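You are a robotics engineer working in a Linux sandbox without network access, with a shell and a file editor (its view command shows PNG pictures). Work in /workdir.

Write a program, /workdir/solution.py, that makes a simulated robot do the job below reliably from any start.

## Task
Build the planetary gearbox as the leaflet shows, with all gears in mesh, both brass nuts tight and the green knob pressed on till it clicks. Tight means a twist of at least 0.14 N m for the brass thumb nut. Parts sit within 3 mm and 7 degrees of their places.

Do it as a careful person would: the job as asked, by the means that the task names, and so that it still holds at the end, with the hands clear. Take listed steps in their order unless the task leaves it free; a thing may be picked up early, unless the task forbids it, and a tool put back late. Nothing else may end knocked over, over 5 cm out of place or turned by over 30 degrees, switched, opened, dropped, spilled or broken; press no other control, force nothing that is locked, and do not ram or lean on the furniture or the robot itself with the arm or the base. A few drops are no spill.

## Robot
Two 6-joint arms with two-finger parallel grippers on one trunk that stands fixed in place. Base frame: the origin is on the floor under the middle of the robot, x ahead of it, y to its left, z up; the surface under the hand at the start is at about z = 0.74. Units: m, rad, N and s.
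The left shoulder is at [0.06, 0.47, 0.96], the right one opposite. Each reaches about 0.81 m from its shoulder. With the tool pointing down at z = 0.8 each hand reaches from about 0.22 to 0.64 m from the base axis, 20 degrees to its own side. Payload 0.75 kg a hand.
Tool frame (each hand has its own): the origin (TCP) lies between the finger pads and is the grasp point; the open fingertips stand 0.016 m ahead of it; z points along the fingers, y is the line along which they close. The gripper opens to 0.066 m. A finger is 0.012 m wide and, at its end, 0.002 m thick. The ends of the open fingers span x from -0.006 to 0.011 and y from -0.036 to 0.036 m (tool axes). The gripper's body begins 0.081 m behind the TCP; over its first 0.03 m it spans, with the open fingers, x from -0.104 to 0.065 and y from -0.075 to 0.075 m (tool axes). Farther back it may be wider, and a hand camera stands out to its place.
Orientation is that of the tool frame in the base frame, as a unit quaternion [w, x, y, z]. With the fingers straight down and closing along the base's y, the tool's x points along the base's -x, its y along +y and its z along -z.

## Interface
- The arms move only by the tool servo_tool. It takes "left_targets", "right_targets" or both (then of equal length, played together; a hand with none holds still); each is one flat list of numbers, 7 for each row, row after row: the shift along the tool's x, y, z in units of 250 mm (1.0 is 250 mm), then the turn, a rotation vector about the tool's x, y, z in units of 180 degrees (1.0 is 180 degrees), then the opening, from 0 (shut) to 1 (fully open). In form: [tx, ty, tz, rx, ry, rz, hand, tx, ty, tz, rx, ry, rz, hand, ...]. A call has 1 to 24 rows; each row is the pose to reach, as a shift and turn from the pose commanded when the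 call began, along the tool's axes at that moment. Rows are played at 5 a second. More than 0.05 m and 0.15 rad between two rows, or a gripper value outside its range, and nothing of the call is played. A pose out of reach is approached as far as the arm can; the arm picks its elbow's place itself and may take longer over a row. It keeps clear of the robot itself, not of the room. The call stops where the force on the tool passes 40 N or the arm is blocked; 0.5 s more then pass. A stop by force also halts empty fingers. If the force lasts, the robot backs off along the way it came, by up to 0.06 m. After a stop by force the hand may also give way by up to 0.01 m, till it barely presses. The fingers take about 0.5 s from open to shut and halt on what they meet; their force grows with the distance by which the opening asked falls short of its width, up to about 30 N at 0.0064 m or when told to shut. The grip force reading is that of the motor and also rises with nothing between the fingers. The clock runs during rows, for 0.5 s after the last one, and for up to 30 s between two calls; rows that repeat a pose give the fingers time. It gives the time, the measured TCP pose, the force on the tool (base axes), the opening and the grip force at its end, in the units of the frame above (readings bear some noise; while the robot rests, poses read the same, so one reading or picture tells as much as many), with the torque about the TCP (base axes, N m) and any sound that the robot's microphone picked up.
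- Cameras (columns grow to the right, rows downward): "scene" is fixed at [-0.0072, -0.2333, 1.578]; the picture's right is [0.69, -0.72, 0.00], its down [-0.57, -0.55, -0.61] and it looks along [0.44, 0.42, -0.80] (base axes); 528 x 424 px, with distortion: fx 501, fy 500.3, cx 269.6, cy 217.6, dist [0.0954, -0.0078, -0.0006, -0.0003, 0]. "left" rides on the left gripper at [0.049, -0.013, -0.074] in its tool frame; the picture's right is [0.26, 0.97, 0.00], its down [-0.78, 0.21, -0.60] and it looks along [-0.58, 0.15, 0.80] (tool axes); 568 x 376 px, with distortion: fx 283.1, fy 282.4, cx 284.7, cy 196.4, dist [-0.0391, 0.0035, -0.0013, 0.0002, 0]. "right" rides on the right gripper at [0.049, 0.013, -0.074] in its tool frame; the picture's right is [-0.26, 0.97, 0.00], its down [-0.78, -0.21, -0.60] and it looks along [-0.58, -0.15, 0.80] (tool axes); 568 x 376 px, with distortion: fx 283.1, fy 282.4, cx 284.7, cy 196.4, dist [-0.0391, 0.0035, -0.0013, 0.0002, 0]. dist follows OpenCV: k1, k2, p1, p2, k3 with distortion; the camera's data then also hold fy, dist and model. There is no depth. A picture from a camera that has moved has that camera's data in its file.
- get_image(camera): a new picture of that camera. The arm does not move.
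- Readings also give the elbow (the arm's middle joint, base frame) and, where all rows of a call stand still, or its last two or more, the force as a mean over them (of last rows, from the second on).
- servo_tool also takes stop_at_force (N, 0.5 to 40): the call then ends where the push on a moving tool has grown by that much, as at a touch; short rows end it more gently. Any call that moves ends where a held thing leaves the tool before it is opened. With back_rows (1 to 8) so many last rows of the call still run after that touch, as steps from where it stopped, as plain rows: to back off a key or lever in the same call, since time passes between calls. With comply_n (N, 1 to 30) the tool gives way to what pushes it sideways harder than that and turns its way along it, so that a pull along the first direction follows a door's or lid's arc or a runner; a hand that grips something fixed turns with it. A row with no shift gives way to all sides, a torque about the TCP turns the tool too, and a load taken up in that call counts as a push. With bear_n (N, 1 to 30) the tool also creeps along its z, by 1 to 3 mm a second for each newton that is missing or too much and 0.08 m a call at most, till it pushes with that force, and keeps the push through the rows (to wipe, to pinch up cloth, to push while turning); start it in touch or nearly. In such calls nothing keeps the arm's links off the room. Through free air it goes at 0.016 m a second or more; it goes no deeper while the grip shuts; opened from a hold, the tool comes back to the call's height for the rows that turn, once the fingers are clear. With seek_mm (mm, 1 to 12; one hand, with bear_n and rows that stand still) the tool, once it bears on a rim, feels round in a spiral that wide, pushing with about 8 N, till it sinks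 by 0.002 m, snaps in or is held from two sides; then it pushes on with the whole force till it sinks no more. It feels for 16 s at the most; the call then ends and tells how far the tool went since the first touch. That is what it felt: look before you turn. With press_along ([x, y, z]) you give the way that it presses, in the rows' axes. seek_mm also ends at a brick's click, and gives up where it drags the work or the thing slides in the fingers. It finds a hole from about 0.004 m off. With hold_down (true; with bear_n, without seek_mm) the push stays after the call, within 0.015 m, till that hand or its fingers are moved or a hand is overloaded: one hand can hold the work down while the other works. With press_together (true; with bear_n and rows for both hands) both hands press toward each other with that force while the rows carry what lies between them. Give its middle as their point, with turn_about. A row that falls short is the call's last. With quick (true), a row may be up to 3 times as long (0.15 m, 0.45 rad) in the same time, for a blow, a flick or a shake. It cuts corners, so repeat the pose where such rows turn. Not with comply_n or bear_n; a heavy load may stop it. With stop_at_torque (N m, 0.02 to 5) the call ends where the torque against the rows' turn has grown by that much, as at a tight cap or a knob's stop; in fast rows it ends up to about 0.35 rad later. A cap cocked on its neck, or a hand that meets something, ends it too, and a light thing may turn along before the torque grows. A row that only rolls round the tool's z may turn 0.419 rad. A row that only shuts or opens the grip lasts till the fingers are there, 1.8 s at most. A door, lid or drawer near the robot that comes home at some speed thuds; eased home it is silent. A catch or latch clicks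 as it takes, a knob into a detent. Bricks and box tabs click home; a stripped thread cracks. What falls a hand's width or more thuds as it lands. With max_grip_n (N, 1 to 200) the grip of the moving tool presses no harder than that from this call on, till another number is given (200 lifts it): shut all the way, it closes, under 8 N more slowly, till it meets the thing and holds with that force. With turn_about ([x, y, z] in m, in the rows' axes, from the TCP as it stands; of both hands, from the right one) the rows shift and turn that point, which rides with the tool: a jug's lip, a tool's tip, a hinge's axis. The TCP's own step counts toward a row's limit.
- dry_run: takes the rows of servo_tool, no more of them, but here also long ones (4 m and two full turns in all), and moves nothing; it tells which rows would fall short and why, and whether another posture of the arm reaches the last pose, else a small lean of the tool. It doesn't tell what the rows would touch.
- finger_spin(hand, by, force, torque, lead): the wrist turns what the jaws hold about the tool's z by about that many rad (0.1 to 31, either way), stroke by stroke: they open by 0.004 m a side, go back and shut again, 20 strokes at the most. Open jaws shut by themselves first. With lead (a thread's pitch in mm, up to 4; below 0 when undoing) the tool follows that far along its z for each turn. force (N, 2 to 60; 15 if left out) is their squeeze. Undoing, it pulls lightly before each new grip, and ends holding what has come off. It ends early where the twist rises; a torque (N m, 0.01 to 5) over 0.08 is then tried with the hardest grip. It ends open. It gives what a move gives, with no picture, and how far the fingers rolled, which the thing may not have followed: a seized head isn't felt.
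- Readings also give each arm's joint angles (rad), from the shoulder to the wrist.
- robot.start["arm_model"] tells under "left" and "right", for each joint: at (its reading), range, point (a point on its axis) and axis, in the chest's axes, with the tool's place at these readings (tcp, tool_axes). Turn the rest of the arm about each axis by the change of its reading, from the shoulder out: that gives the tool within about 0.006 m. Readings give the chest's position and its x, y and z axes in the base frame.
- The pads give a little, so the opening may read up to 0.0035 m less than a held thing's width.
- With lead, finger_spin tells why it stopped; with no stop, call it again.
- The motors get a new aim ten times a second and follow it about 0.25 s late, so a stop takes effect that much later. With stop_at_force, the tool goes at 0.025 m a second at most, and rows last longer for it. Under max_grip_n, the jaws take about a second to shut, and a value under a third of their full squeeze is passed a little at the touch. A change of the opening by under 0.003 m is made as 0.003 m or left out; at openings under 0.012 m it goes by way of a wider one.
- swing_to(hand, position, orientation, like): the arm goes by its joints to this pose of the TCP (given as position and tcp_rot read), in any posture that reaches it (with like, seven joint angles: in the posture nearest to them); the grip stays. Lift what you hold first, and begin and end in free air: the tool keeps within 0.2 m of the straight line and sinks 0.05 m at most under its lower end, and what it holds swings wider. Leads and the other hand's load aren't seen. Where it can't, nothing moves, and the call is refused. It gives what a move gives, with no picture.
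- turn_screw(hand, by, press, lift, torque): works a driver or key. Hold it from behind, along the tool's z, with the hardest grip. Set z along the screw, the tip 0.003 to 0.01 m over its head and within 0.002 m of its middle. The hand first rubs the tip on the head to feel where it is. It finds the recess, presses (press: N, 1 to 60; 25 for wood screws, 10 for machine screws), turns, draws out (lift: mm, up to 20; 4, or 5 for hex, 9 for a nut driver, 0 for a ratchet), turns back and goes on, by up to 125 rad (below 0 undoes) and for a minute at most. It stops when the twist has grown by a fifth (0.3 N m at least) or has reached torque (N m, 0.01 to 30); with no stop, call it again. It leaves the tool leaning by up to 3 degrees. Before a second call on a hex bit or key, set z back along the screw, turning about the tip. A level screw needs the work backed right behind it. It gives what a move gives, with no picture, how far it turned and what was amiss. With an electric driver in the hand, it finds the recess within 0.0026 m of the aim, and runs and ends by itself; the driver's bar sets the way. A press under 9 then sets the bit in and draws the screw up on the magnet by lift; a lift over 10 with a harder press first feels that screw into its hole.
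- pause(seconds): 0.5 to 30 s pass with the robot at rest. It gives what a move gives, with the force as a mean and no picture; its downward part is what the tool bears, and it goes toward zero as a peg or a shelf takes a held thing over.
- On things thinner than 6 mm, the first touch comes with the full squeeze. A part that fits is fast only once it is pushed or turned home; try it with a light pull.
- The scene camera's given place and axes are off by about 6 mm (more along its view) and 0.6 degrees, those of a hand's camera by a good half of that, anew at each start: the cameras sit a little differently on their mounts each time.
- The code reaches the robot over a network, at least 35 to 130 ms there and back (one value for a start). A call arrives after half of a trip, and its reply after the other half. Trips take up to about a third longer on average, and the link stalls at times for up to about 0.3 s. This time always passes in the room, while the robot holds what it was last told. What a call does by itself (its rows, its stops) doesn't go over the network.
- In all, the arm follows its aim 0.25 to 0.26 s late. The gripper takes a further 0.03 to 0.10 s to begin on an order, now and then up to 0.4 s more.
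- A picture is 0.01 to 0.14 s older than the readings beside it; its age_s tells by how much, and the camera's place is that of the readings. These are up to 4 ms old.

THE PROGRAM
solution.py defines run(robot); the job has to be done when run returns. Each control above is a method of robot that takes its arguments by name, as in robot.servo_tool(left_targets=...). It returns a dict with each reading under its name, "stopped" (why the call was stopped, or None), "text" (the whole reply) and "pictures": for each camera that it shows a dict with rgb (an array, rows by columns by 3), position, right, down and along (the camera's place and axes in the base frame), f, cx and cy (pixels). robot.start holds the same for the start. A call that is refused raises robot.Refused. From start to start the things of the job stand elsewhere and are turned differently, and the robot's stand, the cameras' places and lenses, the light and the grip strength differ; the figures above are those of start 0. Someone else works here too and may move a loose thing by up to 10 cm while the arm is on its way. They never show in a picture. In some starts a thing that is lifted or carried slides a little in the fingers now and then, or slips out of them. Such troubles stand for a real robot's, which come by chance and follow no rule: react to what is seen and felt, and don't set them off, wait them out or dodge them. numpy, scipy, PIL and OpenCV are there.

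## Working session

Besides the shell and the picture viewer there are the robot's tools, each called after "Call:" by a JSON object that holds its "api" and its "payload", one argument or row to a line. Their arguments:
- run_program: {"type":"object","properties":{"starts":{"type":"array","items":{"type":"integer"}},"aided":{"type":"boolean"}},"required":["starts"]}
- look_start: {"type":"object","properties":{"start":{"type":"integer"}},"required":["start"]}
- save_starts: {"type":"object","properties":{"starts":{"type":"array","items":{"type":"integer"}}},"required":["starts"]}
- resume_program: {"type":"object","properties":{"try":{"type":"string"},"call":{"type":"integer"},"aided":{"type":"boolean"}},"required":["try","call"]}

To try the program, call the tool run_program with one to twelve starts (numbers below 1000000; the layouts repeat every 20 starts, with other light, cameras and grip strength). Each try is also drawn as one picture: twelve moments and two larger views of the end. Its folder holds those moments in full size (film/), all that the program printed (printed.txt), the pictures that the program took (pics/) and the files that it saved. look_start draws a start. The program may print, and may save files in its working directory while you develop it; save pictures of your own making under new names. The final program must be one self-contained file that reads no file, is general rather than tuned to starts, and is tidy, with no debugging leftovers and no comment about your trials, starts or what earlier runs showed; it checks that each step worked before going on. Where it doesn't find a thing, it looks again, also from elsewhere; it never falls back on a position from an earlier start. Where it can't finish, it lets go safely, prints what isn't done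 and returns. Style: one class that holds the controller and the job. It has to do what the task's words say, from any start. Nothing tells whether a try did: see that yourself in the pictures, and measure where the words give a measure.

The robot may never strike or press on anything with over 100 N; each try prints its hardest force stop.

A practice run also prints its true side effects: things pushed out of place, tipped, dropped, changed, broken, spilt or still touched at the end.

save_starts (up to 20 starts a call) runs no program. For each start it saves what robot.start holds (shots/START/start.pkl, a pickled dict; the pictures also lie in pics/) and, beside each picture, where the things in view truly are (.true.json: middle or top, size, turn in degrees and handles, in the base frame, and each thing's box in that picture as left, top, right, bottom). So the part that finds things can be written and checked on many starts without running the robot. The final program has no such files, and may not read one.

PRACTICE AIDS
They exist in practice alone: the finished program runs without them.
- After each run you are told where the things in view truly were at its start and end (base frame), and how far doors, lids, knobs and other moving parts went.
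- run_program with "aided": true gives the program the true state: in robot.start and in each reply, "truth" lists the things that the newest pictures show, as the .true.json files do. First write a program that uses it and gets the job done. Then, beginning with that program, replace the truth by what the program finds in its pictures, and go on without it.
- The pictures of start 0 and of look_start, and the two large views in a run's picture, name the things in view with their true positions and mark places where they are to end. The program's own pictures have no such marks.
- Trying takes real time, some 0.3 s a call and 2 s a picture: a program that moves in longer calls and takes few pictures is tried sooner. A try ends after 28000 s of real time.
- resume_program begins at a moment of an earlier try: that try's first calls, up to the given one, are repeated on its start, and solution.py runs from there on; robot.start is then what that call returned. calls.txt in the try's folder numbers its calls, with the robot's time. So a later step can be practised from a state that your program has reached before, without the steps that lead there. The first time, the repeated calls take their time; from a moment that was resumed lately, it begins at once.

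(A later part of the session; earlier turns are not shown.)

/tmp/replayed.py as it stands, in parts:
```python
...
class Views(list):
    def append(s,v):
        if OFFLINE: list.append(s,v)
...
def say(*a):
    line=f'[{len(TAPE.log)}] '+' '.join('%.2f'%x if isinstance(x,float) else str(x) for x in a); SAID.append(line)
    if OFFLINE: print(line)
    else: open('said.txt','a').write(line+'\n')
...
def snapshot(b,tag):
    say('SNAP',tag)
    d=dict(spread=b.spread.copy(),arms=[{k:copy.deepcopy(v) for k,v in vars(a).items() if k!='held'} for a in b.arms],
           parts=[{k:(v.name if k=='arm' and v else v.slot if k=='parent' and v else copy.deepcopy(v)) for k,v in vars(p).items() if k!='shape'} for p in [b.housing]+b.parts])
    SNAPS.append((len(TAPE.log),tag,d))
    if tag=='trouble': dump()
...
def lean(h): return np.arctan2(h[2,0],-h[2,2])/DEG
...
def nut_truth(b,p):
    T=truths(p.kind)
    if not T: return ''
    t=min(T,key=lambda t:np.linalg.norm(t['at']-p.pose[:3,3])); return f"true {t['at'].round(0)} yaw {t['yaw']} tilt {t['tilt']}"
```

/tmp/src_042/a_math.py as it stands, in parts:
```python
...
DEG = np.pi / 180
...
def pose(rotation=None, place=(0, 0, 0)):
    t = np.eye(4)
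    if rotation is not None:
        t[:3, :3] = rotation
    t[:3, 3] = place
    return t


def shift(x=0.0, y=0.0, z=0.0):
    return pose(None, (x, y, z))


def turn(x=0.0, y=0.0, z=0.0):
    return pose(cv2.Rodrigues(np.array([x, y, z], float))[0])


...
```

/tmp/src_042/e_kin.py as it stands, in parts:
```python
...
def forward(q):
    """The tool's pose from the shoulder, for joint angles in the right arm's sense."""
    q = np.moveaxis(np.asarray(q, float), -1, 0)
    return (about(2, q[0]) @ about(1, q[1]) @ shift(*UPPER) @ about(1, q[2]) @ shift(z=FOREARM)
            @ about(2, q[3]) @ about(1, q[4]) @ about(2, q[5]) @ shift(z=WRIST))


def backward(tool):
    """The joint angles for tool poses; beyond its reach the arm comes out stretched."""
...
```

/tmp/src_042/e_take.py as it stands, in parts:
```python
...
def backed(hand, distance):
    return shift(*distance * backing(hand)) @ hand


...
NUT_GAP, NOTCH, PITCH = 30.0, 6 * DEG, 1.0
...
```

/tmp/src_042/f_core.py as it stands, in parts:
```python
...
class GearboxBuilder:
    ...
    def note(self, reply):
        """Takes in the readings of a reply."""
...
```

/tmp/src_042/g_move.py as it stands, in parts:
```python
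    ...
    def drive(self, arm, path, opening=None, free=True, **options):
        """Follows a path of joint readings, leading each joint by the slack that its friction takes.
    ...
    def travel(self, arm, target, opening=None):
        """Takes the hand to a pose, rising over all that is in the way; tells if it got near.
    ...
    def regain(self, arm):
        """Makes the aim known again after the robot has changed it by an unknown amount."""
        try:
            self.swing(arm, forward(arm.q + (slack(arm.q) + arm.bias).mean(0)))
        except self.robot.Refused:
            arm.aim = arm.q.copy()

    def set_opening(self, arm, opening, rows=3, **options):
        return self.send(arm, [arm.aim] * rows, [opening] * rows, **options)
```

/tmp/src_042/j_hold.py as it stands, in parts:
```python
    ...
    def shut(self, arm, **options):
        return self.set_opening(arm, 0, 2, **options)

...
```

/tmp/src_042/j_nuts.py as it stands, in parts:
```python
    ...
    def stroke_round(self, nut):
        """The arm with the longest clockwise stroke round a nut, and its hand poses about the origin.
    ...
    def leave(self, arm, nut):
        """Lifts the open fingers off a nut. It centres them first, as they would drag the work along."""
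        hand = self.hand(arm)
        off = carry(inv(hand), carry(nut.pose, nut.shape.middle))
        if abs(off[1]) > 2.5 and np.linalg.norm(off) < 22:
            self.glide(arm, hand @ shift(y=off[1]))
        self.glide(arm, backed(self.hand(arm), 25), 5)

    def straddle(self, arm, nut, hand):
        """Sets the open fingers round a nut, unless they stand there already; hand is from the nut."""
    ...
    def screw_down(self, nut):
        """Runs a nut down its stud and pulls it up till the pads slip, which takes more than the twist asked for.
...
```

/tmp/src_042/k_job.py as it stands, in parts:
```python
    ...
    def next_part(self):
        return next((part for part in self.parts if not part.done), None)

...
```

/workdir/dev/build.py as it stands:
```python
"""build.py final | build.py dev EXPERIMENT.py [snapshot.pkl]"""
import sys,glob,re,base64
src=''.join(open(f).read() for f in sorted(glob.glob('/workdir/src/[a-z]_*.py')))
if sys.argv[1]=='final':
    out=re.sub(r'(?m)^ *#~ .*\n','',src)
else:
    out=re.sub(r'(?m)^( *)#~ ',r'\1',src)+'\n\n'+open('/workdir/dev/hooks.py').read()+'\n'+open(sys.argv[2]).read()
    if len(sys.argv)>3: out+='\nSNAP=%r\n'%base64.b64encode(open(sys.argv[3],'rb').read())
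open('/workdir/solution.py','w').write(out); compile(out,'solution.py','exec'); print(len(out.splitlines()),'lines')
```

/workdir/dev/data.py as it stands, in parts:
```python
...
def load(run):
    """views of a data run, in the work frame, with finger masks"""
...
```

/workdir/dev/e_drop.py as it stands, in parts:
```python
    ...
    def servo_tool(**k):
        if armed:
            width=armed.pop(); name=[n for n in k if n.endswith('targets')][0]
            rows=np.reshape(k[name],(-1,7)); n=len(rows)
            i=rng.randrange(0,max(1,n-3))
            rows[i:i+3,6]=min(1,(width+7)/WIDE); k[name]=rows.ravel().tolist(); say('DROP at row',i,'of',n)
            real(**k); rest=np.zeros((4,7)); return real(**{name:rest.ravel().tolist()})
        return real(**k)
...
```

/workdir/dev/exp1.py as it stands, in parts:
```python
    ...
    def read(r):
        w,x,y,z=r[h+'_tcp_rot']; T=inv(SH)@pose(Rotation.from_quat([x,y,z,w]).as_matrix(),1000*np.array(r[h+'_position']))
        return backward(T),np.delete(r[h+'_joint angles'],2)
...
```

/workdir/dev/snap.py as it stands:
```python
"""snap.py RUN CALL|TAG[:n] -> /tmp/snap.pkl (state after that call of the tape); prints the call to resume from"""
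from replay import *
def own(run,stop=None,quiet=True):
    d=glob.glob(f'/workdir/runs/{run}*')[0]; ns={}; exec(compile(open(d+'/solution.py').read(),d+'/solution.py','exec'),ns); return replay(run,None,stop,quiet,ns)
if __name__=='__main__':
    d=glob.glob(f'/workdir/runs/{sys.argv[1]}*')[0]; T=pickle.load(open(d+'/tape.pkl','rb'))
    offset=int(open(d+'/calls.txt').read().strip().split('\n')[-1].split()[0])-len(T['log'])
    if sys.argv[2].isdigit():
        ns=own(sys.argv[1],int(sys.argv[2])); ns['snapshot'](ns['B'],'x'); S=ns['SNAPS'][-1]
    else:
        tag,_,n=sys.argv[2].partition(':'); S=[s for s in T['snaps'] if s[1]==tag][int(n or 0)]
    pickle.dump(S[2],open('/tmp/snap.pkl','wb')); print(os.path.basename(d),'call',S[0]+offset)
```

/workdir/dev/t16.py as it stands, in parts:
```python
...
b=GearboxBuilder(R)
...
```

```bash
cd /workdir; for r in runs/042_start162 runs/042_start127; do echo $r; grep "== screw\|stroke\|SNAP nut" $r/said.txt | cut -c1-170; done | head -90
```

```text
runs/042_start162
[720] == screw left 120 -30.00 1.00
[731]   stroke 120  19.70 0.18 6 [ 0.4 -0.3  1.3] 7.30 6.01 true [  1. -62.  59.] yaw 51.0 tilt 0
[743]   stroke 120  19.40 0.18 4 [-0.1 -0.2  1.1] 6.97 5.72 true [  0. -62.  59.] yaw -69.0 tilt 0
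[750]   stroke 120  19.70 0.20 4 [-0.2 -0.4  1.2] 6.63 5.44 true [  1. -62.  58.] yaw 171.0 tilt 0
[757]   stroke 120  19.70 0.25 3 [-0.3 -0.3  1.3] 6.30 5.03 true [  0. -62.  58.] yaw 51.0 tilt 0
[778]   stroke 120  19.40 0.26 3 [-0.6 -0.2  1.3] 5.97 4.66 true [  0. -62.  58.] yaw -70.0 tilt 0
[785]   stroke 120  19.70 0.18 2 [-0.9 -0.4  1.1] 5.63 4.30 true [  0. -62.  57.] yaw 170.0 tilt 0
[792]   stroke 120  19.70 0.13 4 [ 0.1 -0.5  1.2] 5.30 3.88 true [  0. -62.  57.] yaw 50.0 tilt 0
[802]   stroke 120  19.40 0.23 4 [-0.6 -0.3  1.1] 4.97 3.49 true [  0. -62.  57.] yaw -70.0 tilt 0
[809]   stroke 120  19.70 0.22 2 [ 1.  -0.9  1.5] 4.63 3.25 true [  0. -62.  56.] yaw 168.0 tilt 0
[816]   stroke 120  19.70 0.18 3 [ 0.  -0.2  1.4] 4.30 2.95 true [  0. -62.  56.] yaw 48.0 tilt 0
[823]   stroke 120  19.40 0.13 3 [-0.1 -0.7  1.1] 3.97 2.58 true [  0. -63.  56.] yaw -72.0 tilt 0
[838]   stroke 120  19.40 0.20 2 [-0.8 -0.2  0.9] 3.63 2.39 true [  0. -62.  55.] yaw 167.0 tilt 0
[849]   stroke 120  19.70 0.17 2 [0.1 0.6 1.3] 3.30 2.10 true [  0. -62.  55.] yaw 47.0 tilt 0
[856]   stroke 120  19.40 0.16 3 [ 0.4 -0.1  1.4] 2.97 1.71 true [  0. -62.  55.] yaw -73.0 tilt 0
[872]   stroke 120  19.40 0.16 3 [-0.5  1.   1.3] 2.63 1.44 true [  0. -62.  54.] yaw 167.0 tilt 0
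[879]   stroke 120  19.70 0.19 2 [-0.1  0.3  1. ] 2.30 1.09 true [  0. -62.  54.] yaw 47.0 tilt 0
[905]   stroke 120  19.40 0.22 4 [ 0.5 -0.4  1.1] 1.97 0.84 true [  0. -63.  54.] yaw -73.0 tilt 0
[916]   stroke 78  19.40 -0.10 3 [ 0.5 -0.5  0.9] 1.63 0.58 true [  0. -63.  54.] yaw -152.0 tilt 0
[925]   stroke 54  19.70 0.12 -4 [ 1.  -0.8  0.4] 1.42 0.33 true [  0. -63.  53.] yaw 161.0 tilt 0
[930]   stroke 54  19.70 0.02 -7 [ 1.3 -1.2  0.6] 1.27 0.21 true [  0. -62.  53.] yaw 148.0 tilt 0
[942]   stroke 54  19.70 0.06 -8 [ 2.1 -2.1  0.7] 1.12 0.12 true [  0. -62.  53.] yaw 146.0 tilt 0
[952]   stroke 54  19.40 0.13 -6 [ 2.  -1.7  0.8] 0.97 0.11 true [  0. -62.  53.] yaw 145.0 tilt 0
[957]   stroke 54  19.40 0.03 -8 [ 1.7 -2.   0.9] 0.82 0.09 true [  0. -62.  53.] yaw 144.0 tilt 0
[962]   stroke 54  19.40 0.12 -6 [ 1.4 -1.   0.6] 0.67 0.09 true [  0. -62.  53.] yaw 143.0 tilt 0
[967]   stroke 54  19.40 0.00 -6 [ 1.3 -0.8  0.8] 0.52 0.10 true [  0. -62.  53.] yaw 142.0 tilt 0
[972]   stroke 54  19.40 0.05 -5 [ 1.2 -1.4  0.8] 0.37 0.06 true [  0. -62.  53.] yaw 142.0 tilt 0
[977]   stroke 54  19.20 0.07 -6 [ 1.5 -1.5  1.1] 0.22 0.08 true [  0. -62.  53.] yaw 142.0 tilt 0
[982]   stroke 54  19.40 0.10 -4 [ 1.9 -1.4  0.7] 0.07 0.07 true [  0. -62.  53.] yaw 141.0 tilt 0
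[985] SNAP nut
[1024] == screw left 270 -0.00 1.31
[1039]   stroke 270  19.20 0.02 1 [0.1 0.1 0.6] 7.30 6.38 true [ 0. 62. 59.] yaw -112.0 tilt 0
[1052]   stroke 270  19.20 -0.01 3 [ 0.3 -0.2  0.6] 6.55 5.71 true [ 0. 62. 58.] yaw -20.0 tilt 0
[1064]   stroke 270  19.40 0.00 6 [ 0.3 -0.   0.4] 5.80 4.98 true [ 0. 62. 57.] yaw 71.0 tilt 0
[1073]   stroke 270  19.40 -0.06 3 [ 0.1 -0.3  0.2] 5.05 4.20 true [ 0. 62. 56.] yaw 162.0 tilt 0
[1086]   stroke 270  19.40 0.01 3 [ 0.  -0.1  0.6] 4.30 3.42 true [ 0. 62. 56.] yaw -107.0 tilt 0
[1099]   stroke 270  19.40 0.08 6 [0.6 0.1 0.5] 3.55 2.64 true [ 0. 62. 55.] yaw -16.0 tilt 0
[1108]   stroke 270  19.40 0.00 6 [ 0.7 -0.2  0.8] 2.80 1.91 true [ 0. 62. 54.] yaw 75.0 tilt 0
[1121]   stroke 270  19.40 0.06 5 [ 0.1 -0.2  0.7] 2.05 1.21 true [ 0. 62. 53.] yaw 165.0 tilt 0
[1128]   stroke 12 torque grew by  19.40 -0.12 3 [-0.  -0.1  0.3] 1.30 0.48 true [ 0. 62. 53.] yaw 152.0 tilt 0
[1142]   stroke 36  19.20 0.27 3 [0.2 1.6 0.3] 1.27 0.40 true [ 0. 62. 53.] yaw 139.0 tilt 0
[1147]   stroke 30 torque grew by  19.40 -0.16 2 [ 0.4 -1.   0.6] 1.17 0.29 true [ 0. 62. 53.] yaw 139.0 tilt 0
[1160]   stroke 36  19.20 0.12 5 [ 0.1  0.1 -0. ] 0 0.26 true [ 0. 62. 53.] yaw 138.0 tilt 0
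[1169]   stroke 36  19.40 0.23 7 [ 0.1 -0.9 -0.2] -0.10 0.20 true [ 0. 62. 53.] yaw 138.0 tilt 0
[1174]   stroke 36  19.40 0.18 0 [ 0.6 -1.7  0.8] -0.10 0.16 true [ 1. 62. 53.] yaw 137.0 tilt 0
[1177] SNAP nut
runs/042_start127
[778] == screw left 102 -35.00 1.03
[789]   stroke 102  19.40 0.19 4 [-0.6 -0.   0.4] 7.30 6.07 true [ 0. 62. 59.] yaw -37.0 tilt 0
[794]   stroke 102  19.40 0.16 4 [-0.6  0.1  0.5] 7.02 5.61 true [ 0. 62. 59.] yaw -139.0 tilt 0
[799]   stroke 102  19.40 0.05 4 [-0.6  0.   0.7] 6.73 5.37 true [ 0. 62. 59.] yaw 119.0 tilt 0
[804]   stroke 102  19.40 0.20 4 [-0.5 -0.1  0.6] 6.45 5.14 true [ 0. 62. 58.] yaw 17.0 tilt 0
[809]   stroke 102  19.40 0.17 3 [-0.5  0.1  1. ] 6.17 4.82 true [ 0. 62. 58.] yaw -86.0 tilt 0
[814]   stroke 102  19.40 0.19 3 [-0.2 -0.   0.6] 5.88 4.49 true [ 0. 62. 58.] yaw 173.0 tilt 0
[819]   stroke 102  19.40 0.17 3 [-0.2 -0.2  0.7] 5.60 4.21 true [ 0. 62. 57.] yaw 70.0 tilt 0
[824]   stroke 102  19.40 0.15 3 [ 0.  -0.5  0.5] 5.32 3.83 true [ 0. 62. 57.] yaw -33.0 tilt 0
[833]   stroke 102  19.40 0.25 4 [-0.4 -0.6  0.5] 5.03 3.52 true [ 0. 62. 57.] yaw -135.0 tilt 0
[838]   stroke 102  19.40 0.14 4 [-0.5 -0.6  0.5] 4.75 3.29 true [ 0. 62. 57.] yaw 124.0 tilt 0
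[843]   stroke 102  19.40 0.19 3 [ 0.2 -0.7  0.4] 4.47 3.03 true [ 0. 62. 56.] yaw 21.0 tilt 0
[848]   stroke 102  19.40 0.21 3 [ 0.1 -0.3  0.4] 4.18 2.87 true [ 0. 63. 56.] yaw -82.0 tilt 0
[853]   stroke 102  19.40 0.04 2 [ 0.3 -0.3  0.6] 3.90 2.52 true [ 0. 62. 56.] yaw 176.0 tilt 0
[862]   stroke 102  19.40 -0.26 4 [-0.3 -0.5  0.7] 3.62 2.29 true [ 0. 62. 55.] yaw 74.0 tilt 0
[868]   stroke 102  19.40 0.23 4 [ 0.1 -0.1  1. ] 3.33 2.02 true [ 0. 63. 55.] yaw -29.0 tilt 0
[873]   stroke 102  19.40 0.18 4 [-0.  -0.3  0.9] 3.05 1.77 true [ 0. 62. 55.] yaw -131.0 tilt 0
[883]   stroke 102  19.40 0.11 4 [-0.   0.5  0.7] 2.77 1.48 true [ 0. 63. 55.] yaw 127.0 tilt 0
[888]   stroke 102  19.40 0.14 4 [0.2 0.3 0.5] 2.48 1.23 true [ 0. 63. 54.] yaw 23.0 tilt 0
[898]   stroke 102  19.40 0.23 3 [-0.5  0.3  0.6] 2.20 0.95 true [ 0. 63. 54.] yaw -79.0 tilt 0
[903]   stroke 102  19.00 0.11 4 [-0.6  0.   0.7] 1.92 0.63 true [ 0. 63. 54.] yaw 179.0 tilt 0
[908]   stroke 78  19.40 0.02 3 [-0.7  0.3  1.6] 1.63 0.40 true [-1. 63. 54.] yaw 102.0 tilt 0
[913]   stroke 54  19.40 -0.01 -7 [-0.9  0.   0.9] 1.42 0.30 true [ 0. 63. 53.] yaw 54.0 tilt 0
[921]   stroke 54  19.40 -0.04 -7 [ 0.5 -0.5  1.2] 1.27 0.23 true [ 0. 63. 53.] yaw 42.0 tilt 0
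[926]   stroke 54  19.40 0.02 -7 [ 0.8 -0.4  1.3] 1.12 0.20 true [ 0. 62. 53.] yaw 41.0 tilt 0
[931]   stroke 54  19.40 -0.05 -5 [-0.3  0.8  1. ] 0.97 0.16 true [ 0. 62. 53.] yaw 41.0 tilt 0
[936]   stroke 54  19.40 0.12 -8 [-0.5 -0.3  0.9] 0.82 0.15 true [ 0. 62. 53.] yaw 41.0 tilt 0
[945]   stroke 54  19.40 0.01 -6 [-0.  -0.1  0.8] 0.67 0.09 true [ 0. 63. 53.] yaw 40.0 tilt 0
[950]   stroke 54  19.40 -0.01 -6 [-0.3 -0.   1.2] 0.52 0.16 true [ 0. 63. 53.] yaw 40.0 tilt 0
[958]   stroke 54  19.40 0.03 -9 [-0.1 -0.1  1.3] 0.37 0.19 true [ 0. 63. 53.] yaw 39.0 tilt 0
[963]   stroke 54  19.40 0.08 -6 [ 0.  -0.1  1. ] 0.22 0.15 true [ 0. 63. 53.] yaw 39.0 tilt 0
[972]   stroke 54  19.40 -0.03 -9 [ 0.5 -0.2  1.1] 0.07 0.15 true [-1. 63. 53.] yaw 39.0 tilt 0
[975] SNAP nut
[1019] == screw left 48 -40.00 0.85
[1030]   stroke 48  19.40 0.17 3 [-0.3  0.2  0.6] 7.30 6.21 true [  0. -61.  59.] yaw -68.0 tilt 0
[1035]   stroke 48  19.40 -0.15 3 [-0.1 -0.1  0.9] 7.17 5.97 true [  0. -61.  59.] yaw -115.0 tilt 0
[1040]   stroke 48  19.00 -0.14 3 [-0.  -0.   0.7] 7.03 5.85 true [  0. -61.  59.] yaw -161.0 tilt 0
[1049]   stroke 48  19.00 -0.01 3 [0.1 0.  0.5] 6.90 5.70 true [  0. -62.  59.] yaw 150.0 tilt 0
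[1065]   stroke 48  19.40 -0.03 3 [ 0.3 -0.1  1.2] 6.77 5.55 true [  0. -62.  59.] yaw 102.0 tilt 0
[1070]   stroke 48  19.40 0.17 4 [-0.2 -0.6  0.3] 6.63 5.55 true [  0. -62.  59.] yaw 55.0 tilt 0
[1075]   stroke 48  19.40 -0.04 4 [ 0.2 -0.4  0.7] 6.50 5.40 true [  0. -62.  59.] yaw 8.0 tilt 0
[1080]   stroke 48  19.40 -0.19 4 [ 0.2 -0.4  0.8] 6.37 5.22 true [  0. -62.  58.] yaw -38.0 tilt 0
```

```bash
cd /workdir; grep -h HEARD runs/03[5-9]*/said.txt runs/04*/said.txt | awk '{print $3,$4,$5}' | sort | uniq -c; python - <<'EOF'
import glob,re
for d in sorted(glob.glob('runs/03[59]*')+glob.glob('runs/04[12]*')):
    L=open(d+'/said.txt').read().split('\n'); cur=None; out=[]
    for l in L:
        if '== screw' in l: cur=dict(head=l.split()[3:6],S=[]); out.append(cur)
        elif ' stroke ' in l and cur:
            m=re.search(r'stroke (\d+) (torque grew by)? *([\d.]+) (-?[\d.]+) .* yaw (-?[\d.]+)',l)
            if m: cur['S'].append((int(m[1]),bool(m[2]),float(m[3]),float(m[4]),float(m[5])))
    for c in out:
        S=c['S']
        if not S: continue
        dy=[((a[4]-b[4]+180)%360)-180 for a,b in zip(S,S[1:])]
        tail=' '.join(f"{'T' if s[1] else ''}{int(x)}" for s,x in zip(S[1:][-11:],dy[-11:]))
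        print(d[5:],c['head'],'open',S[-1][2],'| turned in last strokes:',tail)
EOF
```

```text
     39 snap  
035_start102 ['left', '138', '-20.00'] open 19.0 | turned in last strokes: 138 137 137 137 137 137 137 9 2 2 1
035_start102 ['left', '270', '-0.00'] open 19.0 | turned in last strokes: -91 -90 -91 -90 -91 T9 21 T-5 5 1 0
035_start104 ['right', '138', '-30.00'] open 19.1 | turned in last strokes: 139 139 139 138 138 139 113 2 1 2 1
035_start104 ['left', '102', '-35.00'] open 19.3 | turned in last strokes: 102 102 102 103 101 34 4 1 1 1 1
035_start106 ['left', '156', '-30.00'] open 19.4 | turned in last strokes: 157 155 155 156 155 157 155 152 7 3 1
035_start106 ['left', '78', '-35.00'] open 19.4 | turned in last strokes: 78 77 67 4 0 1 1 1 1 0 1
035_start107 ['left', '126', '-35.00'] open 19.4 | turned in last strokes: 127 127 126 126 127 126 38 1 2 1 1
035_start107 ['left', '48', '-40.00'] open 19.4 | turned in last strokes: 
035_start107 ['left', '48', '-40.00'] open 19.6 | turned in last strokes: 1 1 1 0 1 1 0 1 0 1 1
035_start109 ['left', '270', '-0.00'] open 19.5 | turned in last strokes: -89 -90 -90 -90 -90 T6 13 T1 0 1 0
035_start109 ['right', '180', '-15.00'] open 19.3 | turned in last strokes: 179 179 178 179 178 179 -177 29 2 1 2
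035_start110 ['right', '144', '-30.00'] open 19.3 | turned in last strokes: 143 141 142 144 144 144 143 34 2 1 2
035_start110 ['left', '174', '-15.00'] open 19.6 | turned in last strokes: 174 172 174 172 174 174 174 175 172 96 2
039_start101 ['right', '72', '-35.00'] open 19.1 | turned in last strokes: 72 56 35 0 1 1 1 0 1 1 0
039_start101 ['left', '66', '-40.00'] open 19.4 | turned in last strokes: 66 49 11 2 0 1 1 1 1 0 1
039_start114 ['left', '126', '-30.00'] open 19.2 | turned in last strokes: 101 53 16 2 0 1 1 0 1 1 0
039_start114 ['left', '270', '-0.00'] open 19.2 | turned in last strokes: 8 1 T0 1 1 T0 0 T0 1 0 1
039_start116 ['left', '126', '-30.00'] open 19.2 | turned in last strokes: 102 50 15 1 0 1 1 0 1 0 1
039_start116 ['left', '270', '-0.00'] open 19.6 | turned in last strokes: -90 -89 -90 -90 -90 T-98 23 T2 1 0 1
039_start117 ['left', '126', '-25.00'] open 19.4 | turned in last strokes: 102 53 18 0 1 1 0 1 0 1 0
039_start117 ['left', '270', '-0.00'] open 19.4 | turned in last strokes: -90 -90 -89 -91 -89 T-92 20 T1 2 1 0
039_start118 ['left', '120', '-30.00'] open 19.5 | turned in last strokes: 78 53 17 1 0 1 1 1 0 1 1
039_start118 ['left', '270', '-0.00'] open 19.1 | turned in last strokes: -90 -91 -91 -91 -92 T8 20 T1 1 1 0
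039_start120 ['left', '270', '-0.00'] open 19.6 | turned in last strokes: -89 -90 T14 5 1 T0 0 T1 0 1 0
039_start120 ['left', '270', '-0.00'] open 19.6 | turned in last strokes: -90 -89 -89 -90 -90 T6 9 T1 0 1 0
039_start125 ['left', '66', '-35.00'] open 19.2 | turned in last strokes: 66 53 11 1 0 1 1 0 1 1 0
039_start125 ['left', '132', '-25.00'] open 19.2 | turned in last strokes: 132 53 11 1 1 1 0 1 1 0 1
039_start128 ['left', '72', '-35.00'] open 19.5 | turned in last strokes: 72 54 36 1 2 1 1 1 0 1 1
039_start128 ['left', '144', '-25.00'] open 19.5 | turned in last strokes: 96 54 20 1 1 0 0 1 1 0 1
041_start130 ['left', '144', '-25.00'] open 19.1 | turned in last strokes: 97 54 18 0 1 0 1 0 1 0 1
041_start130 ['right', '120', '-30.00'] open 19.3 | turned in last strokes: 79 46 16 1 0 1 1 0 1 0 1
041_start139 ['left', '270', '-0.00'] open 19.5 | turned in last strokes: -91 -91 -91 -90 -91 T28 4 T0 2 1 1
041_start139 ['left', '270', '-0.00'] open 19.1 | turned in last strokes: -91 -91 -91 -91 -90 T9 15 T3 1 0 1
041_start142 ['left', '120', '-30.00'] open 19.2 | turned in last strokes: 78 49 15 1 1 0 1 1 0 1 0
041_start142 ['left', '270', '-0.00'] open 18.9 | turned in last strokes: -90 -90 -91 -90 -91 T20 7 T1 1 1 0
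041_start146 ['left', '132', '-30.00'] open 19.4 | turned in last strokes: 133 53 15 1 1 0 1 1 0 1 1
041_start146 ['left', '66', '-35.00'] open 19.7 | turned in last strokes: 66 52 15 0 1 0 1 0 1 0 0
041_start149 ['right', '144', '-25.00'] open 19.4 | turned in last strokes: 95 54 21 0 1 1 0 1 0 1 0
041_start149 ['left', '270', '-0.00'] open 19.4 | turned in last strokes: -90 -91 T13 10 0 T0 1 T0 1 0 1
041_start153 ['left', '168', '-15.00'] open 19.4 | turned in last strokes: 120 46 8 1 0 1 1 0 0 1 0
041_start153 ['left', '270', '-0.00'] open 19.4 | turned in last strokes: -89 -89 -90 -89 -89 T-95 13 T4 1 2 0
041_start155 ['left', '270', '-0.00'] open 19.2 | turned in last strokes: -90 -90 -90 -91 -90 T18 13 T0 1 1 1
041_start155 ['left', '96', '-35.00'] open 19.2 | turned in last strokes: 96 54 29 3 1 1 1 1 0 1 0
042_start127 ['left', '102', '-35.00'] open 19.4 | turned in last strokes: 77 48 12 1 0 0 1 0 1 0 0
042_start127 ['left', '48', '-40.00'] open 19.4 | turned in last strokes: 49 27 6 0 1 0 1 1 0 1 0
042_start151 ['left', '96', '-35.00'] open 19.3 | turned in last strokes: 97 54 24 1 1 1 0 1 1 1 0
042_start151 ['left', '174', '-15.00'] open 19.3 | turned in last strokes: 175 53 46 3 1 1 1 1 0 1 1
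042_start152 ['right', '156', '-15.00'] open 19.1 | turned in last strokes: 85 53 22 2 1 1 0 1 1 0 1
042_start152 ['left', '120', '-30.00'] open 19.3 | turned in last strokes: 78 53 10 2 0 1 0 1 1 0 1
042_start154 ['left', '270', '-0.00'] open 19.3 | turned in last strokes: 9 2 T0 0 1 T0 1 T0 0 1 0
042_start154 ['left', '126', '-30.00'] open 19.3 | turned in last strokes: 100 52 20 1 1 0 1 1 0 1 0
042_start162 ['left', '120', '-30.00'] open 19.4 | turned in last strokes: 79 47 13 2 1 1 1 1 0 0 1
042_start162 ['left', '270', '-0.00'] open 19.4 | turned in last strokes: -91 -91 -91 -91 -90 T13 13 T0 1 0 1
042_start163 ['left', '270', '-0.00'] open 19.4 | turned in last strokes: -89 -90 -90 -89 -90 T16 3 T0 1 0 1
042_start163 ['left', '126', '-30.00'] open 19.4 | turned in last strokes: 101 53 23 2 1 1 0 1 0 1 1
042_start164 ['right', '114', '-30.00'] open 19.3 | turned in last strokes: 65 51 6 1 0 1 1 0 1 0 1
042_start164 ['left', '78', '-35.00'] open 19.1 | turned in last strokes: 78 52 27 1 0 1 1 1 0 1 0
042_start169 ['left', '270', '-0.00'] open 19.2 | turned in last strokes: -90 -90 -90 -90 -91 T17 11 T-4 4 1 1
042_start169 ['right', '144', '-25.00'] open 19.2 | turned in last strokes: 96 54 14 3 0 1 1 1 0 1 0
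```

```bash
cd /workdir; python - <<'EOF'
import glob,re,pickle,numpy as np
for d in sorted(glob.glob('runs/039*')+glob.glob('runs/04[12]*')):
    L=open(d+'/said.txt').read().split('\n'); cur=None; out=[]
    T=pickle.load(open(d+'/tape.pkl','rb'))['log']
    for l in L:
        if '== screw' in l: cur=dict(head=l.split()[3:6],S=[]); out.append(cur)
        elif ' stroke ' in l and cur:
            m=re.search(r'\[(\d+)\] +stroke (\d+) (torque grew by)? *([\d.]+) (-?[\d.]+) ',l)
            r=T[int(m[1])-1][2]; a=cur['head'][0]
            cur['S'].append((int(m[2]),bool(m[3]),float(m[5]),r[a+'_grasp_force'],r['stopped']))
    for c in out:
        if c['head'][1]!='270': continue
        S=c['S']; free=[s[2] for s in S if s[0]>200 and not s[1]]; slip=[s[2] for s in S[-3:]]
        print(d[5:],'grip',np.round(np.mean([s[3] for s in S]),1),'free %.2f'%np.mean(free),'slip',slip,'diff %.2f'%(np.mean(slip)-np.mean(free)),[re.search(r'by ([\d.]+)',s[4])[1] for s in S if s[1]])
EOF
```

```text
Traceback (most recent call last):
  File "<stdin>", line 14, in <module>
TypeError: 'NoneType' object is not subscriptable
```

```bash
cd /workdir; python - <<'EOF'
import glob,re,pickle,numpy as np
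shown=False
for d in sorted(glob.glob('runs/039*')+glob.glob('runs/04[12]*')):
    L=open(d+'/said.txt').read().split('\n'); cur=None; out=[]
    T=pickle.load(open(d+'/tape.pkl','rb'))['log']
    for l in L:
        if '== screw' in l: cur=dict(head=l.split()[3:6],S=[]); out.append(cur)
        elif ' stroke ' in l and cur:
            m=re.search(r'\[(\d+)\] +stroke (\d+) (torque grew by)? *([\d.]+) (-?[\d.]+) ',l)
            r=T[int(m[1])-1][2]; a=cur['head'][0]
            cur['S'].append((int(m[2]),bool(m[3]),float(m[5]),r[a+'_grasp_force'],r['stopped']))
            if m[3] and not shown: print(r['text']); shown=True
    for c in out:
        if c['head'][1]!='270': continue
        S=c['S']; free=[s[2] for s in S if s[0]>200 and not s[1]]; slip=[s[2] for s in S[-3:]]
        print(d[5:],'grip',np.round(np.mean([s[3] for s in S]),1),'free %.2f'%np.mean(free),'slip',slip,'diff %.2f'%(np.mean(slip)-np.mean(free)),[(s[0],s[1]) for s in S[-9:] if s[0]<200])
EOF
```

```text
time_s: 2136.7
left_position: [0.5277, 0.2395, 0.8205]
left_tcp_rot: [0.031, 0.853, -0.521, -0.004]
left_contact_force: [8.9, -4.1, 4.1]
left_wrist_torque: [0.15, 0.19, -0.23]
left_width: 0.0192
left_grasp_force: 29.9
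left_joint angles: [0.435, 0.752, 0.0, 1.223, 0.066, 1.18, 2.452]
left_elbow: [0.285, 0.3651, 1.1378]
right_position: [0.2969, -0.4876, 1.0337]
right_tcp_rot: [0.018, -0.008, 1.0, -0.018]
right_contact_force: [0.8, -0.4, 0.0]
right_wrist_torque: [0.02, -0.01, 0.0]
right_width: 0.0657
right_grasp_force: 0.1
right_joint angles: [-0.045, -0.424, 0.0, 2.077, -0.035, 1.45, -0.059]
right_elbow: [-0.009, -0.4669, 1.258]
left joints allow a turn about the tool's z of: [5.411, -0.524]
chest position: [-0.0002, -0.0, 0.9599]
chest axes: [[1.0, 0.0, 0.0001], [0.0, 1.0, 0.0], [-0.0001, 0.0, 1.0]]
stopped in row 4 (left hand): the torque grew by the amount asked; the commanded pose is now the measured one
039_start114 grip 30.0 free -0.00 slip [0.07, 0.16, 0.17] diff 0.14 [(6, True), (36, False), (36, False), (0, True), (36, False), (6, True), (36, False), (36, False), (36, False)]
039_start116 grip 32.9 free 0.02 slip [0.18, 0.16, 0.18] diff 0.15 [(36, False), (30, True), (36, False), (36, False), (36, False)]
039_start117 grip 32.0 free 0.01 slip [0.21, 0.14, 0.08] diff 0.13 [(36, False), (12, True), (36, False), (36, False), (36, False)]
039_start118 grip 30.8 free 0.08 slip [0.2, 0.2, 0.16] diff 0.10 [(6, True), (36, False), (0, True), (36, False), (36, False), (36, False)]
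039_start120 grip 22.9 free 0.03 slip [0.17, 0.09, 0.17] diff 0.12 [(12, True), (36, False), (36, False), (6, True), (36, False), (24, True), (36, False), (36, False), (36, False)]
039_start120 grip 23.0 free -0.01 slip [0.08, 0.09, 0.1] diff 0.10 [(6, True), (36, False), (18, True), (36, False), (36, False), (36, False)]
041_start139 grip 32.9 free 0.06 slip [0.14, 0.14, 0.11] diff 0.07 [(42, True), (36, False), (6, True), (36, False), (36, False), (36, False)]
041_start139 grip 33.1 free 0.04 slip [0.12, 0.17, 0.23] diff 0.13 [(12, True), (36, False), (12, True), (36, False), (36, False), (36, False)]
041_start142 grip 32.8 free 0.04 slip [0.19, 0.24, 0.26] diff 0.19 [(18, True), (36, False), (30, True), (36, False), (36, False), (36, False)]
041_start149 grip 26.0 free 0.02 slip [0.15, 0.21, 0.22] diff 0.18 [(12, True), (36, False), (36, False), (12, True), (36, False), (30, True), (36, False), (36, False), (36, False)]
041_start153 grip 25.0 free -0.00 slip [0.02, 0.07, 0.05] diff 0.05 [(36, False), (6, True), (36, False), (36, False), (36, False)]
041_start155 grip 33.1 free 0.07 slip [0.18, 0.21, 0.24] diff 0.14 [(18, True), (36, False), (6, True), (36, False), (36, False), (36, False)]
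042_start154 grip 29.0 free -0.00 slip [0.07, 0.12, 0.14] diff 0.11 [(0, True), (36, False), (36, False), (6, True), (36, False), (6, True), (36, False), (36, False), (36, False)]
042_start162 grip 23.0 free 0.01 slip [0.12, 0.23, 0.18] diff 0.16 [(12, True), (36, False), (30, True), (36, False), (36, False), (36, False)]
042_start163 grip 30.0 free -0.03 slip [0.14, 0.07, 0.07] diff 0.12 [(18, True), (36, False), (12, True), (36, False), (36, False), (36, False)]
042_start169 grip 30.0 free 0.05 slip [0.15, 0.17, 0.21] diff 0.13 [(18, True), (36, False), (6, True), (36, False), (36, False), (36, False)]
```

```bash
cd /workdir; python dev/snap.py 039_start120 "on nut"; cat > dev/e_twist.py <<'EOF'
def experiment(b):
    global FORCE_LEAN
    nut=b.next_part()
    FORCE_LEAN=34; b.screw_down(nut); FORCE_LEAN=0
    snapshot(b,'leaned')
    arm,hands=b.stroke_round(nut); say('test',arm.name,len(hands),lean(hands[0]))
    b.travel(arm, backed(shift(*nut.pose[:3, 3]) @ hands[0], 22), NUT_GAP)
    def slow(thr,sign=1,n=20):
        b.straddle(arm,nut,hands[10]); b.shut(arm); t0=arm.twist; y0=nut_truth(b,nut)
        rows=[[0,0,0,0,0,sign*(k+1)*2/180,0] for k in range(n)]
        q0=arm.q.copy()
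        r=b.note(b.robot.servo_tool(**{arm.name+'_targets':np.ravel(rows).tolist()},stop_at_torque=thr))
        say('thr',thr,sign,'rolled',(arm.q[5]-q0[5])/DEG,(r['stopped'] or '')[:70],'twist',t0,arm.twist,r[arm.name+'_grasp_force'],y0,'->',nut_truth(b,nut))
        arm.aim=arm.q.copy() if r['stopped'] else backward(forward(arm.aim)@turn(z=sign*n*2*DEG))
        b.set_opening(arm,NUT_GAP,2); b.regain(arm); b.drive(arm,[q0])
    for thr in (0.14,0.14,0.14,0.17,0.17,0.2,0.2,0.24,0.24,0.3,0.3): slow(thr)
    for thr in (0.14,0.2,0.3):
        b.straddle(arm,nut,hands[10]); y0=nut_truth(b,nut); q0=arm.q.copy()
        r=b.note(b.robot.finger_spin(hand=arm.name,by=1.0,force=60,torque=thr,lead=1))
        say('spin',thr,y0,'->',nut_truth(b,nut),r['stopped'],[l for l in r['text'].split('\n') if not l.startswith(('left_','right_','chest','time'))])
        arm.aim=arm.q.copy(); arm.order=arm.opening; b.regain(arm); b.set_opening(arm,NUT_GAP,2); b.drive(arm,[q0])
    for thr in (0.08,0.1,0.12,0.14,0.17,0.2): slow(thr,-1,12)
    b.leave(arm,nut)
EOF
python dev/build.py dev dev/e_twist.py /tmp/snap.pkl
```

```text
039_start120 call 669
2483 lines
```

Call:
{"api": "resume_program", "payload": {
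  "try": "039_start120",
  "call": 669,
  "aided": true
}}

```text
start 120: the program ran to its end; ended at 2453 s after 702 calls; force stops 0; side effects: none; picture: runs/043_start120/film.png
truly, at the start (base frame, m): black ball bearing middle [0.417, 0.338, 0.756], turned -141.0 degrees; teal planet carrier middle [0.385, 0.493, 0.753], turned -149.0 degrees; steel planet axle middle [0.465, 0.373, 0.764], turned -114.0 degrees; orange planet gear middle [0.333, 0.175, 0.753], turned 175.0 degrees; steel planet axle middle [0.354, 0.391, 0.764], turned 77.0 degrees; orange planet gear middle [0.445, -0.005, 0.759], turned -90.0 degrees; steel planet axle middle [0.489, 0.478, 0.764], turned -87.0 degrees; orange planet gear middle [0.445, -0.06, 0.759], turned -90.0 degrees; grey ring gear middle [0.542, 0.365, 0.759], turned -90.0 degrees; yellow sun gear middle [0.441, -0.171, 0.762], turned -170.0 degrees; white gearbox cover middle [0.565, -0.018, 0.758], turned -117.0 degrees; brass thumb nut middle [0.336, 0.219, 0.746], turned 175.0 degrees; brass thumb nut middle [0.352, -0.02, 0.758], turned -16.0 degrees; green drive knob middle [0.359, -0.086, 0.759], turned -1.0 degrees; black gearbox housing middle [0.48, 0.17, 0.779], turned -90.0 degrees; gearbox kit board middle [0.48, 0.17, 0.75], turned -90.0 degrees
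truly, at the end (base frame, m): black ball bearing middle [0.479, 0.17, 0.762], turned 11.0 degrees; teal planet carrier middle [0.471, 0.172, 0.767], turned 79.0 degrees; steel planet axle middle [0.488, 0.142, 0.78], turned 24.0 degrees; orange planet gear middle [0.449, 0.176, 0.783], turned 34.0 degrees; orange planet gear middle [0.489, 0.142, 0.783], turned 6.0 degrees; steel planet axle middle [0.498, 0.193, 0.78], turned 133.0 degrees; orange planet gear middle [0.498, 0.193, 0.783], turned -24.0 degrees; grey ring gear middle [0.479, 0.171, 0.783], turned 90.0 degrees; yellow sun gear middle [0.479, 0.171, 0.792], turned 169.0 degrees; white gearbox cover middle [0.479, 0.171, 0.796], turned -90.0 degrees; brass thumb nut middle [0.336, 0.219, 0.746], turned 175.0 degrees; brass thumb nut middle [0.479, 0.108, 0.805], turned 6.0 degrees; green drive knob middle [0.358, -0.086, 0.759], turned -1.0 degrees; black gearbox housing middle [0.479, 0.17, 0.779], turned -90.0 degrees; gearbox kit board middle [0.479, 0.17, 0.75], turned -90.0 degrees; leaflet middle [0.769, 0.218, 0.873], turned -89.0 degrees
calls 702 cpu 50 MB 166
```

```bash
cd /workdir; grep -v " sees \| reach " runs/043_start120/said.txt | tail -52 | cut -c1-420
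```

```text
[331]   stroke 60  19.50 0.28 -10 [1.2 0.5 1.7] 3.26 2.65 true [  0. -63.  53.] yaw 16.0 tilt 0
[341]   stroke 60  19.50 0.32 -10 [ 1.7 -0.1  2. ] 3.28 2.54 true [  0. -63.  53.] yaw 15.0 tilt 0
[346]   stroke 60  19.50 0.24 -9 [ 1.4 -0.2  1.8] 3.17 2.44 true [  0. -63.  53.] yaw 15.0 tilt 0
[356]   stroke 60  19.50 0.25 -10 [0.4 0.4 1.6] 3.07 2.40 true [  0. -63.  53.] yaw 14.0 tilt 0
[365] STOP left stopped in row 15 (left hand): the held thing left the tool; the commanded pose is now the [-0.83  0.55  1.73  0.75  0.39  1.98] []
[365]   stroke 60 ): the held thi 0.00 -0.23 -4 [ 1.  -1.3  8.1] 3.03 2.31 true [  0. -63.  53.] yaw 14.0 tilt 0
[370] STOP left stopped in row 15 (left hand): the held thing left the tool; the commanded pose is now the [-0.83  0.55  1.72  0.77  0.39  1.96] []
[370]   stroke 60 ): the held thi 0.00 -0.24 -5 [ 2.  -1.6  8. ] 2.95 2.23 true [  0. -63.  53.] yaw 14.0 tilt 0
[375] STOP left stopped in row 14 (left hand): the held thing left the tool; the commanded pose is now the [-0.83  0.56  1.72  0.79  0.39  1.94] []
[375]   stroke 60 ): the held thi 0.00 -0.27 -1 [ 1.  -3.1  6.7] 2.86 2.15 true [  0. -63.  53.] yaw 14.0 tilt 0
[380]   stroke 60  19.50 0.19 -10 [0.5 0.  1.7] 2.79 2.05 true [  0. -63.  53.] yaw 13.0 tilt 0
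[385]   stroke 60  19.60 0.24 -9 [1.  0.2 1.3] 2.68 1.93 true [  0. -63.  53.] yaw 13.0 tilt 0
[393]   stroke 60  19.60 0.30 -10 [1.2 0.3 1.5] 2.51 1.88 true [  0. -62.  53.] yaw 13.0 tilt 0
[398]   stroke 60  19.60 0.30 -10 [1.2 0.2 1.4] 2.35 1.83 true [  0. -62.  53.] yaw 12.0 tilt 0
[403] STOP left stopped in row 15 (left hand): the held thing left the tool; the commanded pose is now the [-0.82  0.54  1.74  0.78  0.37  1.97] []
[403]   stroke 60 ): the held thi 0.00 -0.24 -5 [ 0.6 -1.1  8.3] 2.18 1.78 true [  0. -63.  53.] yaw 12.0 tilt 0
[408]   stroke 60  19.50 0.29 -9 [0.6 0.2 1.5] 2.01 1.71 true [  0. -63.  53.] yaw 12.0 tilt 0
[413]   stroke 60  19.60 0.32 -10 [0.3 0.1 1.6] 1.85 1.72 true [  0. -63.  53.] yaw 11.0 tilt 0
[420]   stroke 60  19.60 0.41 -9 [0.5 0.2 1.8] 1.68 1.68 true [  0. -62.  53.] yaw 11.0 tilt 0
[425]   stroke 54  19.40 0.28 -9 [0.8 0.3 1.4] 1.51 1.63 true [  0. -62.  53.] yaw 11.0 tilt 0
[430]   stroke 54  19.40 0.45 -9 [0.8 0.3 1.7] 1.36 1.62 true [  0. -62.  53.] yaw 10.0 tilt 0
[435]   stroke 54  19.50 0.37 -11 [1.1 0.3 1.7] 1.21 1.60 true [  0. -62.  53.] yaw 10.0 tilt 0
[440]   stroke 54  19.50 0.37 -11 [0.9 0.4 1.6] 1.06 1.57 true [  0. -62.  53.] yaw 9.0 tilt 0
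[449]   stroke 54  19.50 0.38 -10 [1.1 0.3 1.7] 0.91 1.51 true [ -1. -62.  54.] yaw 9.0 tilt 0
[454]   stroke 54  19.40 0.20 -10 [0.5 0.5 1.2] 0.76 1.49 true [  0. -62.  53.] yaw 9.0 tilt 0
[459]   stroke 54  19.40 0.41 -9 [1.  0.3 1.5] 0.61 1.46 true [  0. -62.  53.] yaw 9.0 tilt 0
[464]   stroke 54  19.50 0.41 -8 [0.2 0.5 1.2] 0.46 1.46 true [  0. -62.  53.] yaw 8.0 tilt 0
[469]   stroke 54  19.60 0.47 -8 [1.2 0.3 1.4] 0.31 1.43 true [  0. -63.  53.] yaw 8.0 tilt 0
[479]   stroke 54  19.60 0.21 -10 [ 1.8 -0.   1.5] 0.16 1.39 true [  0. -62.  53.] yaw 8.0 tilt 0
[484]   stroke 54  19.60 0.43 -9 [1.  0.5 1.4] 0.01 1.34 true [  0. -62.  53.] yaw 7.0 tilt 0
[487] SNAP leaned
[487] test left 46 -0.00
[500] thr 0.14 1 rolled 16.00 stopped in row 9 (left hand): the torque grew by the amount asked; the twist -0.02 -0.10 22.80 true [  0. -62.  53.] yaw 7.0 tilt 0 -> true [  0. -62.  53.] yaw 7.0 tilt 0
[513] thr 0.14 1 rolled 19.62 stopped in row 11 (left hand): the torque grew by the amount asked; th twist 0.03 -0.16 23.40 true [  0. -62.  53.] yaw 7.0 tilt 0 -> true [  0. -62.  53.] yaw 7.0 tilt 0
[519] thr 0.14 1 rolled 20.31 stopped in row 12 (left hand): the torque grew by the amount asked; th twist -0.05 -0.03 22.90 true [ -1. -62.  54.] yaw 7.0 tilt 0 -> true [  0. -62.  54.] yaw 7.0 tilt 0
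[525] thr 0.17 1 rolled 28.48 stopped in row 16 (left hand): the torque grew by the amount asked; th twist -0.05 -0.11 23.50 true [ -1. -62.  54.] yaw 7.0 tilt 0 -> true [ -1. -62.  54.] yaw 6.0 tilt 0
[534] thr 0.17 1 rolled 19.14 stopped in row 11 (left hand): the torque grew by the amount asked; th twist 0.05 -0.07 22.70 true [ -1. -62.  54.] yaw 6.0 tilt 0 -> true [ -1. -62.  54.] yaw 6.0 tilt 0
[554] thr 0.20 1 rolled 39.64  twist 0.01 0.12 23.10 true [ -1. -62.  53.] yaw 6.0 tilt 0 -> true [ -1. -62.  53.] yaw 6.0 tilt 0
[577] thr 0.20 1 rolled 33.50 stopped in row 18 (left hand): the torque grew by the amount asked; th twist -0.03 -0.04 22.90 true [ -1. -62.  53.] yaw 6.0 tilt 0 -> true [ -1. -62.  53.] yaw 5.0 tilt 0
[587] thr 0.24 1 rolled 39.15  twist 0.00 0.23 23.20 true [ -1. -62.  53.] yaw 5.0 tilt 0 -> true [ -1. -62.  54.] yaw 5.0 tilt 1
[599] thr 0.24 1 rolled 38.93  twist -0.04 0.19 23.20 true [ -1. -62.  53.] yaw 5.0 tilt 0 -> true [ -1. -62.  54.] yaw 4.0 tilt 1
[609] thr 0.30 1 rolled 38.32  twist -0.03 0.34 23.20 true [ -1. -62.  53.] yaw 4.0 tilt 0 -> true [ -1. -62.  54.] yaw 4.0 tilt 0
[618] thr 0.30 1 rolled 38.52  twist -0.02 0.31 23.10 true [ -1. -62.  53.] yaw 4.0 tilt 0 -> true [ -1. -62.  54.] yaw 3.0 tilt 0
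[626] spin 0.14 true [ -1. -62.  53.] yaw 3.0 tilt 0 -> true [ -1. -62.  53.] yaw 3.0 tilt 0 the twist at the wrist rose to the torque asked for ['fingers rolled: 0.855', 'strokes: 2', 'stopped: the twist at the wrist rose to the torque asked for']
[631] spin 0.20 true [ -1. -62.  53.] yaw 3.0 tilt 0 -> true [  0. -61.  53.] yaw 3.0 tilt 0 the twist at the wrist rose to the torque asked for ['fingers rolled: 0.192', 'strokes: 2', 'stopped: the twist at the wrist rose to the torque asked for']
[640] spin 0.30 true [  0. -61.  53.] yaw 3.0 tilt 0 -> true [  0. -62.  53.] yaw 3.0 tilt 0 the grip shut on nothing ['fingers rolled: 0.576', 'strokes: 1', 'stopped: the grip shut on nothing']
[649] thr 0.08 -1 rolled -1.27 stopped in row 3 (left hand): the torque grew by the amount asked; the twist -0.04 0.18 22.30 true [  0. -61.  53.] yaw 3.0 tilt 0 -> true [  0. -61.  53.] yaw 3.0 tilt 0
[655] thr 0.10 -1 rolled -3.14 stopped in row 3 (left hand): the torque grew by the amount asked; the twist -0.05 0.18 23.20 true [  0. -61.  53.] yaw 3.0 tilt 0 -> true [  0. -61.  53.] yaw 3.0 tilt 0
[661] thr 0.12 -1 rolled -1.02 stopped in row 3 (left hand): the torque grew by the amount asked; the twist 0.04 0.10 22.80 true [  0. -61.  53.] yaw 3.0 tilt 0 -> true [  0. -61.  53.] yaw 3.0 tilt 0
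[667] thr 0.14 -1 rolled -22.99  twist -0.07 -0.18 23.40 true [  0. -61.  53.] yaw 3.0 tilt 0 -> true [  0. -61.  53.] yaw 4.0 tilt 0
[688] thr 0.17 -1 rolled -23.90  twist 0.01 -0.14 22.40 true [  0. -62.  53.] yaw 4.0 tilt 0 -> true [  0. -62.  53.] yaw 5.0 tilt 0
[698] thr 0.20 -1 rolled -23.47  twist 0.03 -0.18 22.70 true [  0. -62.  53.] yaw 5.0 tilt 0 -> true [  0. -62.  53.] yaw 6.0 tilt 0
```

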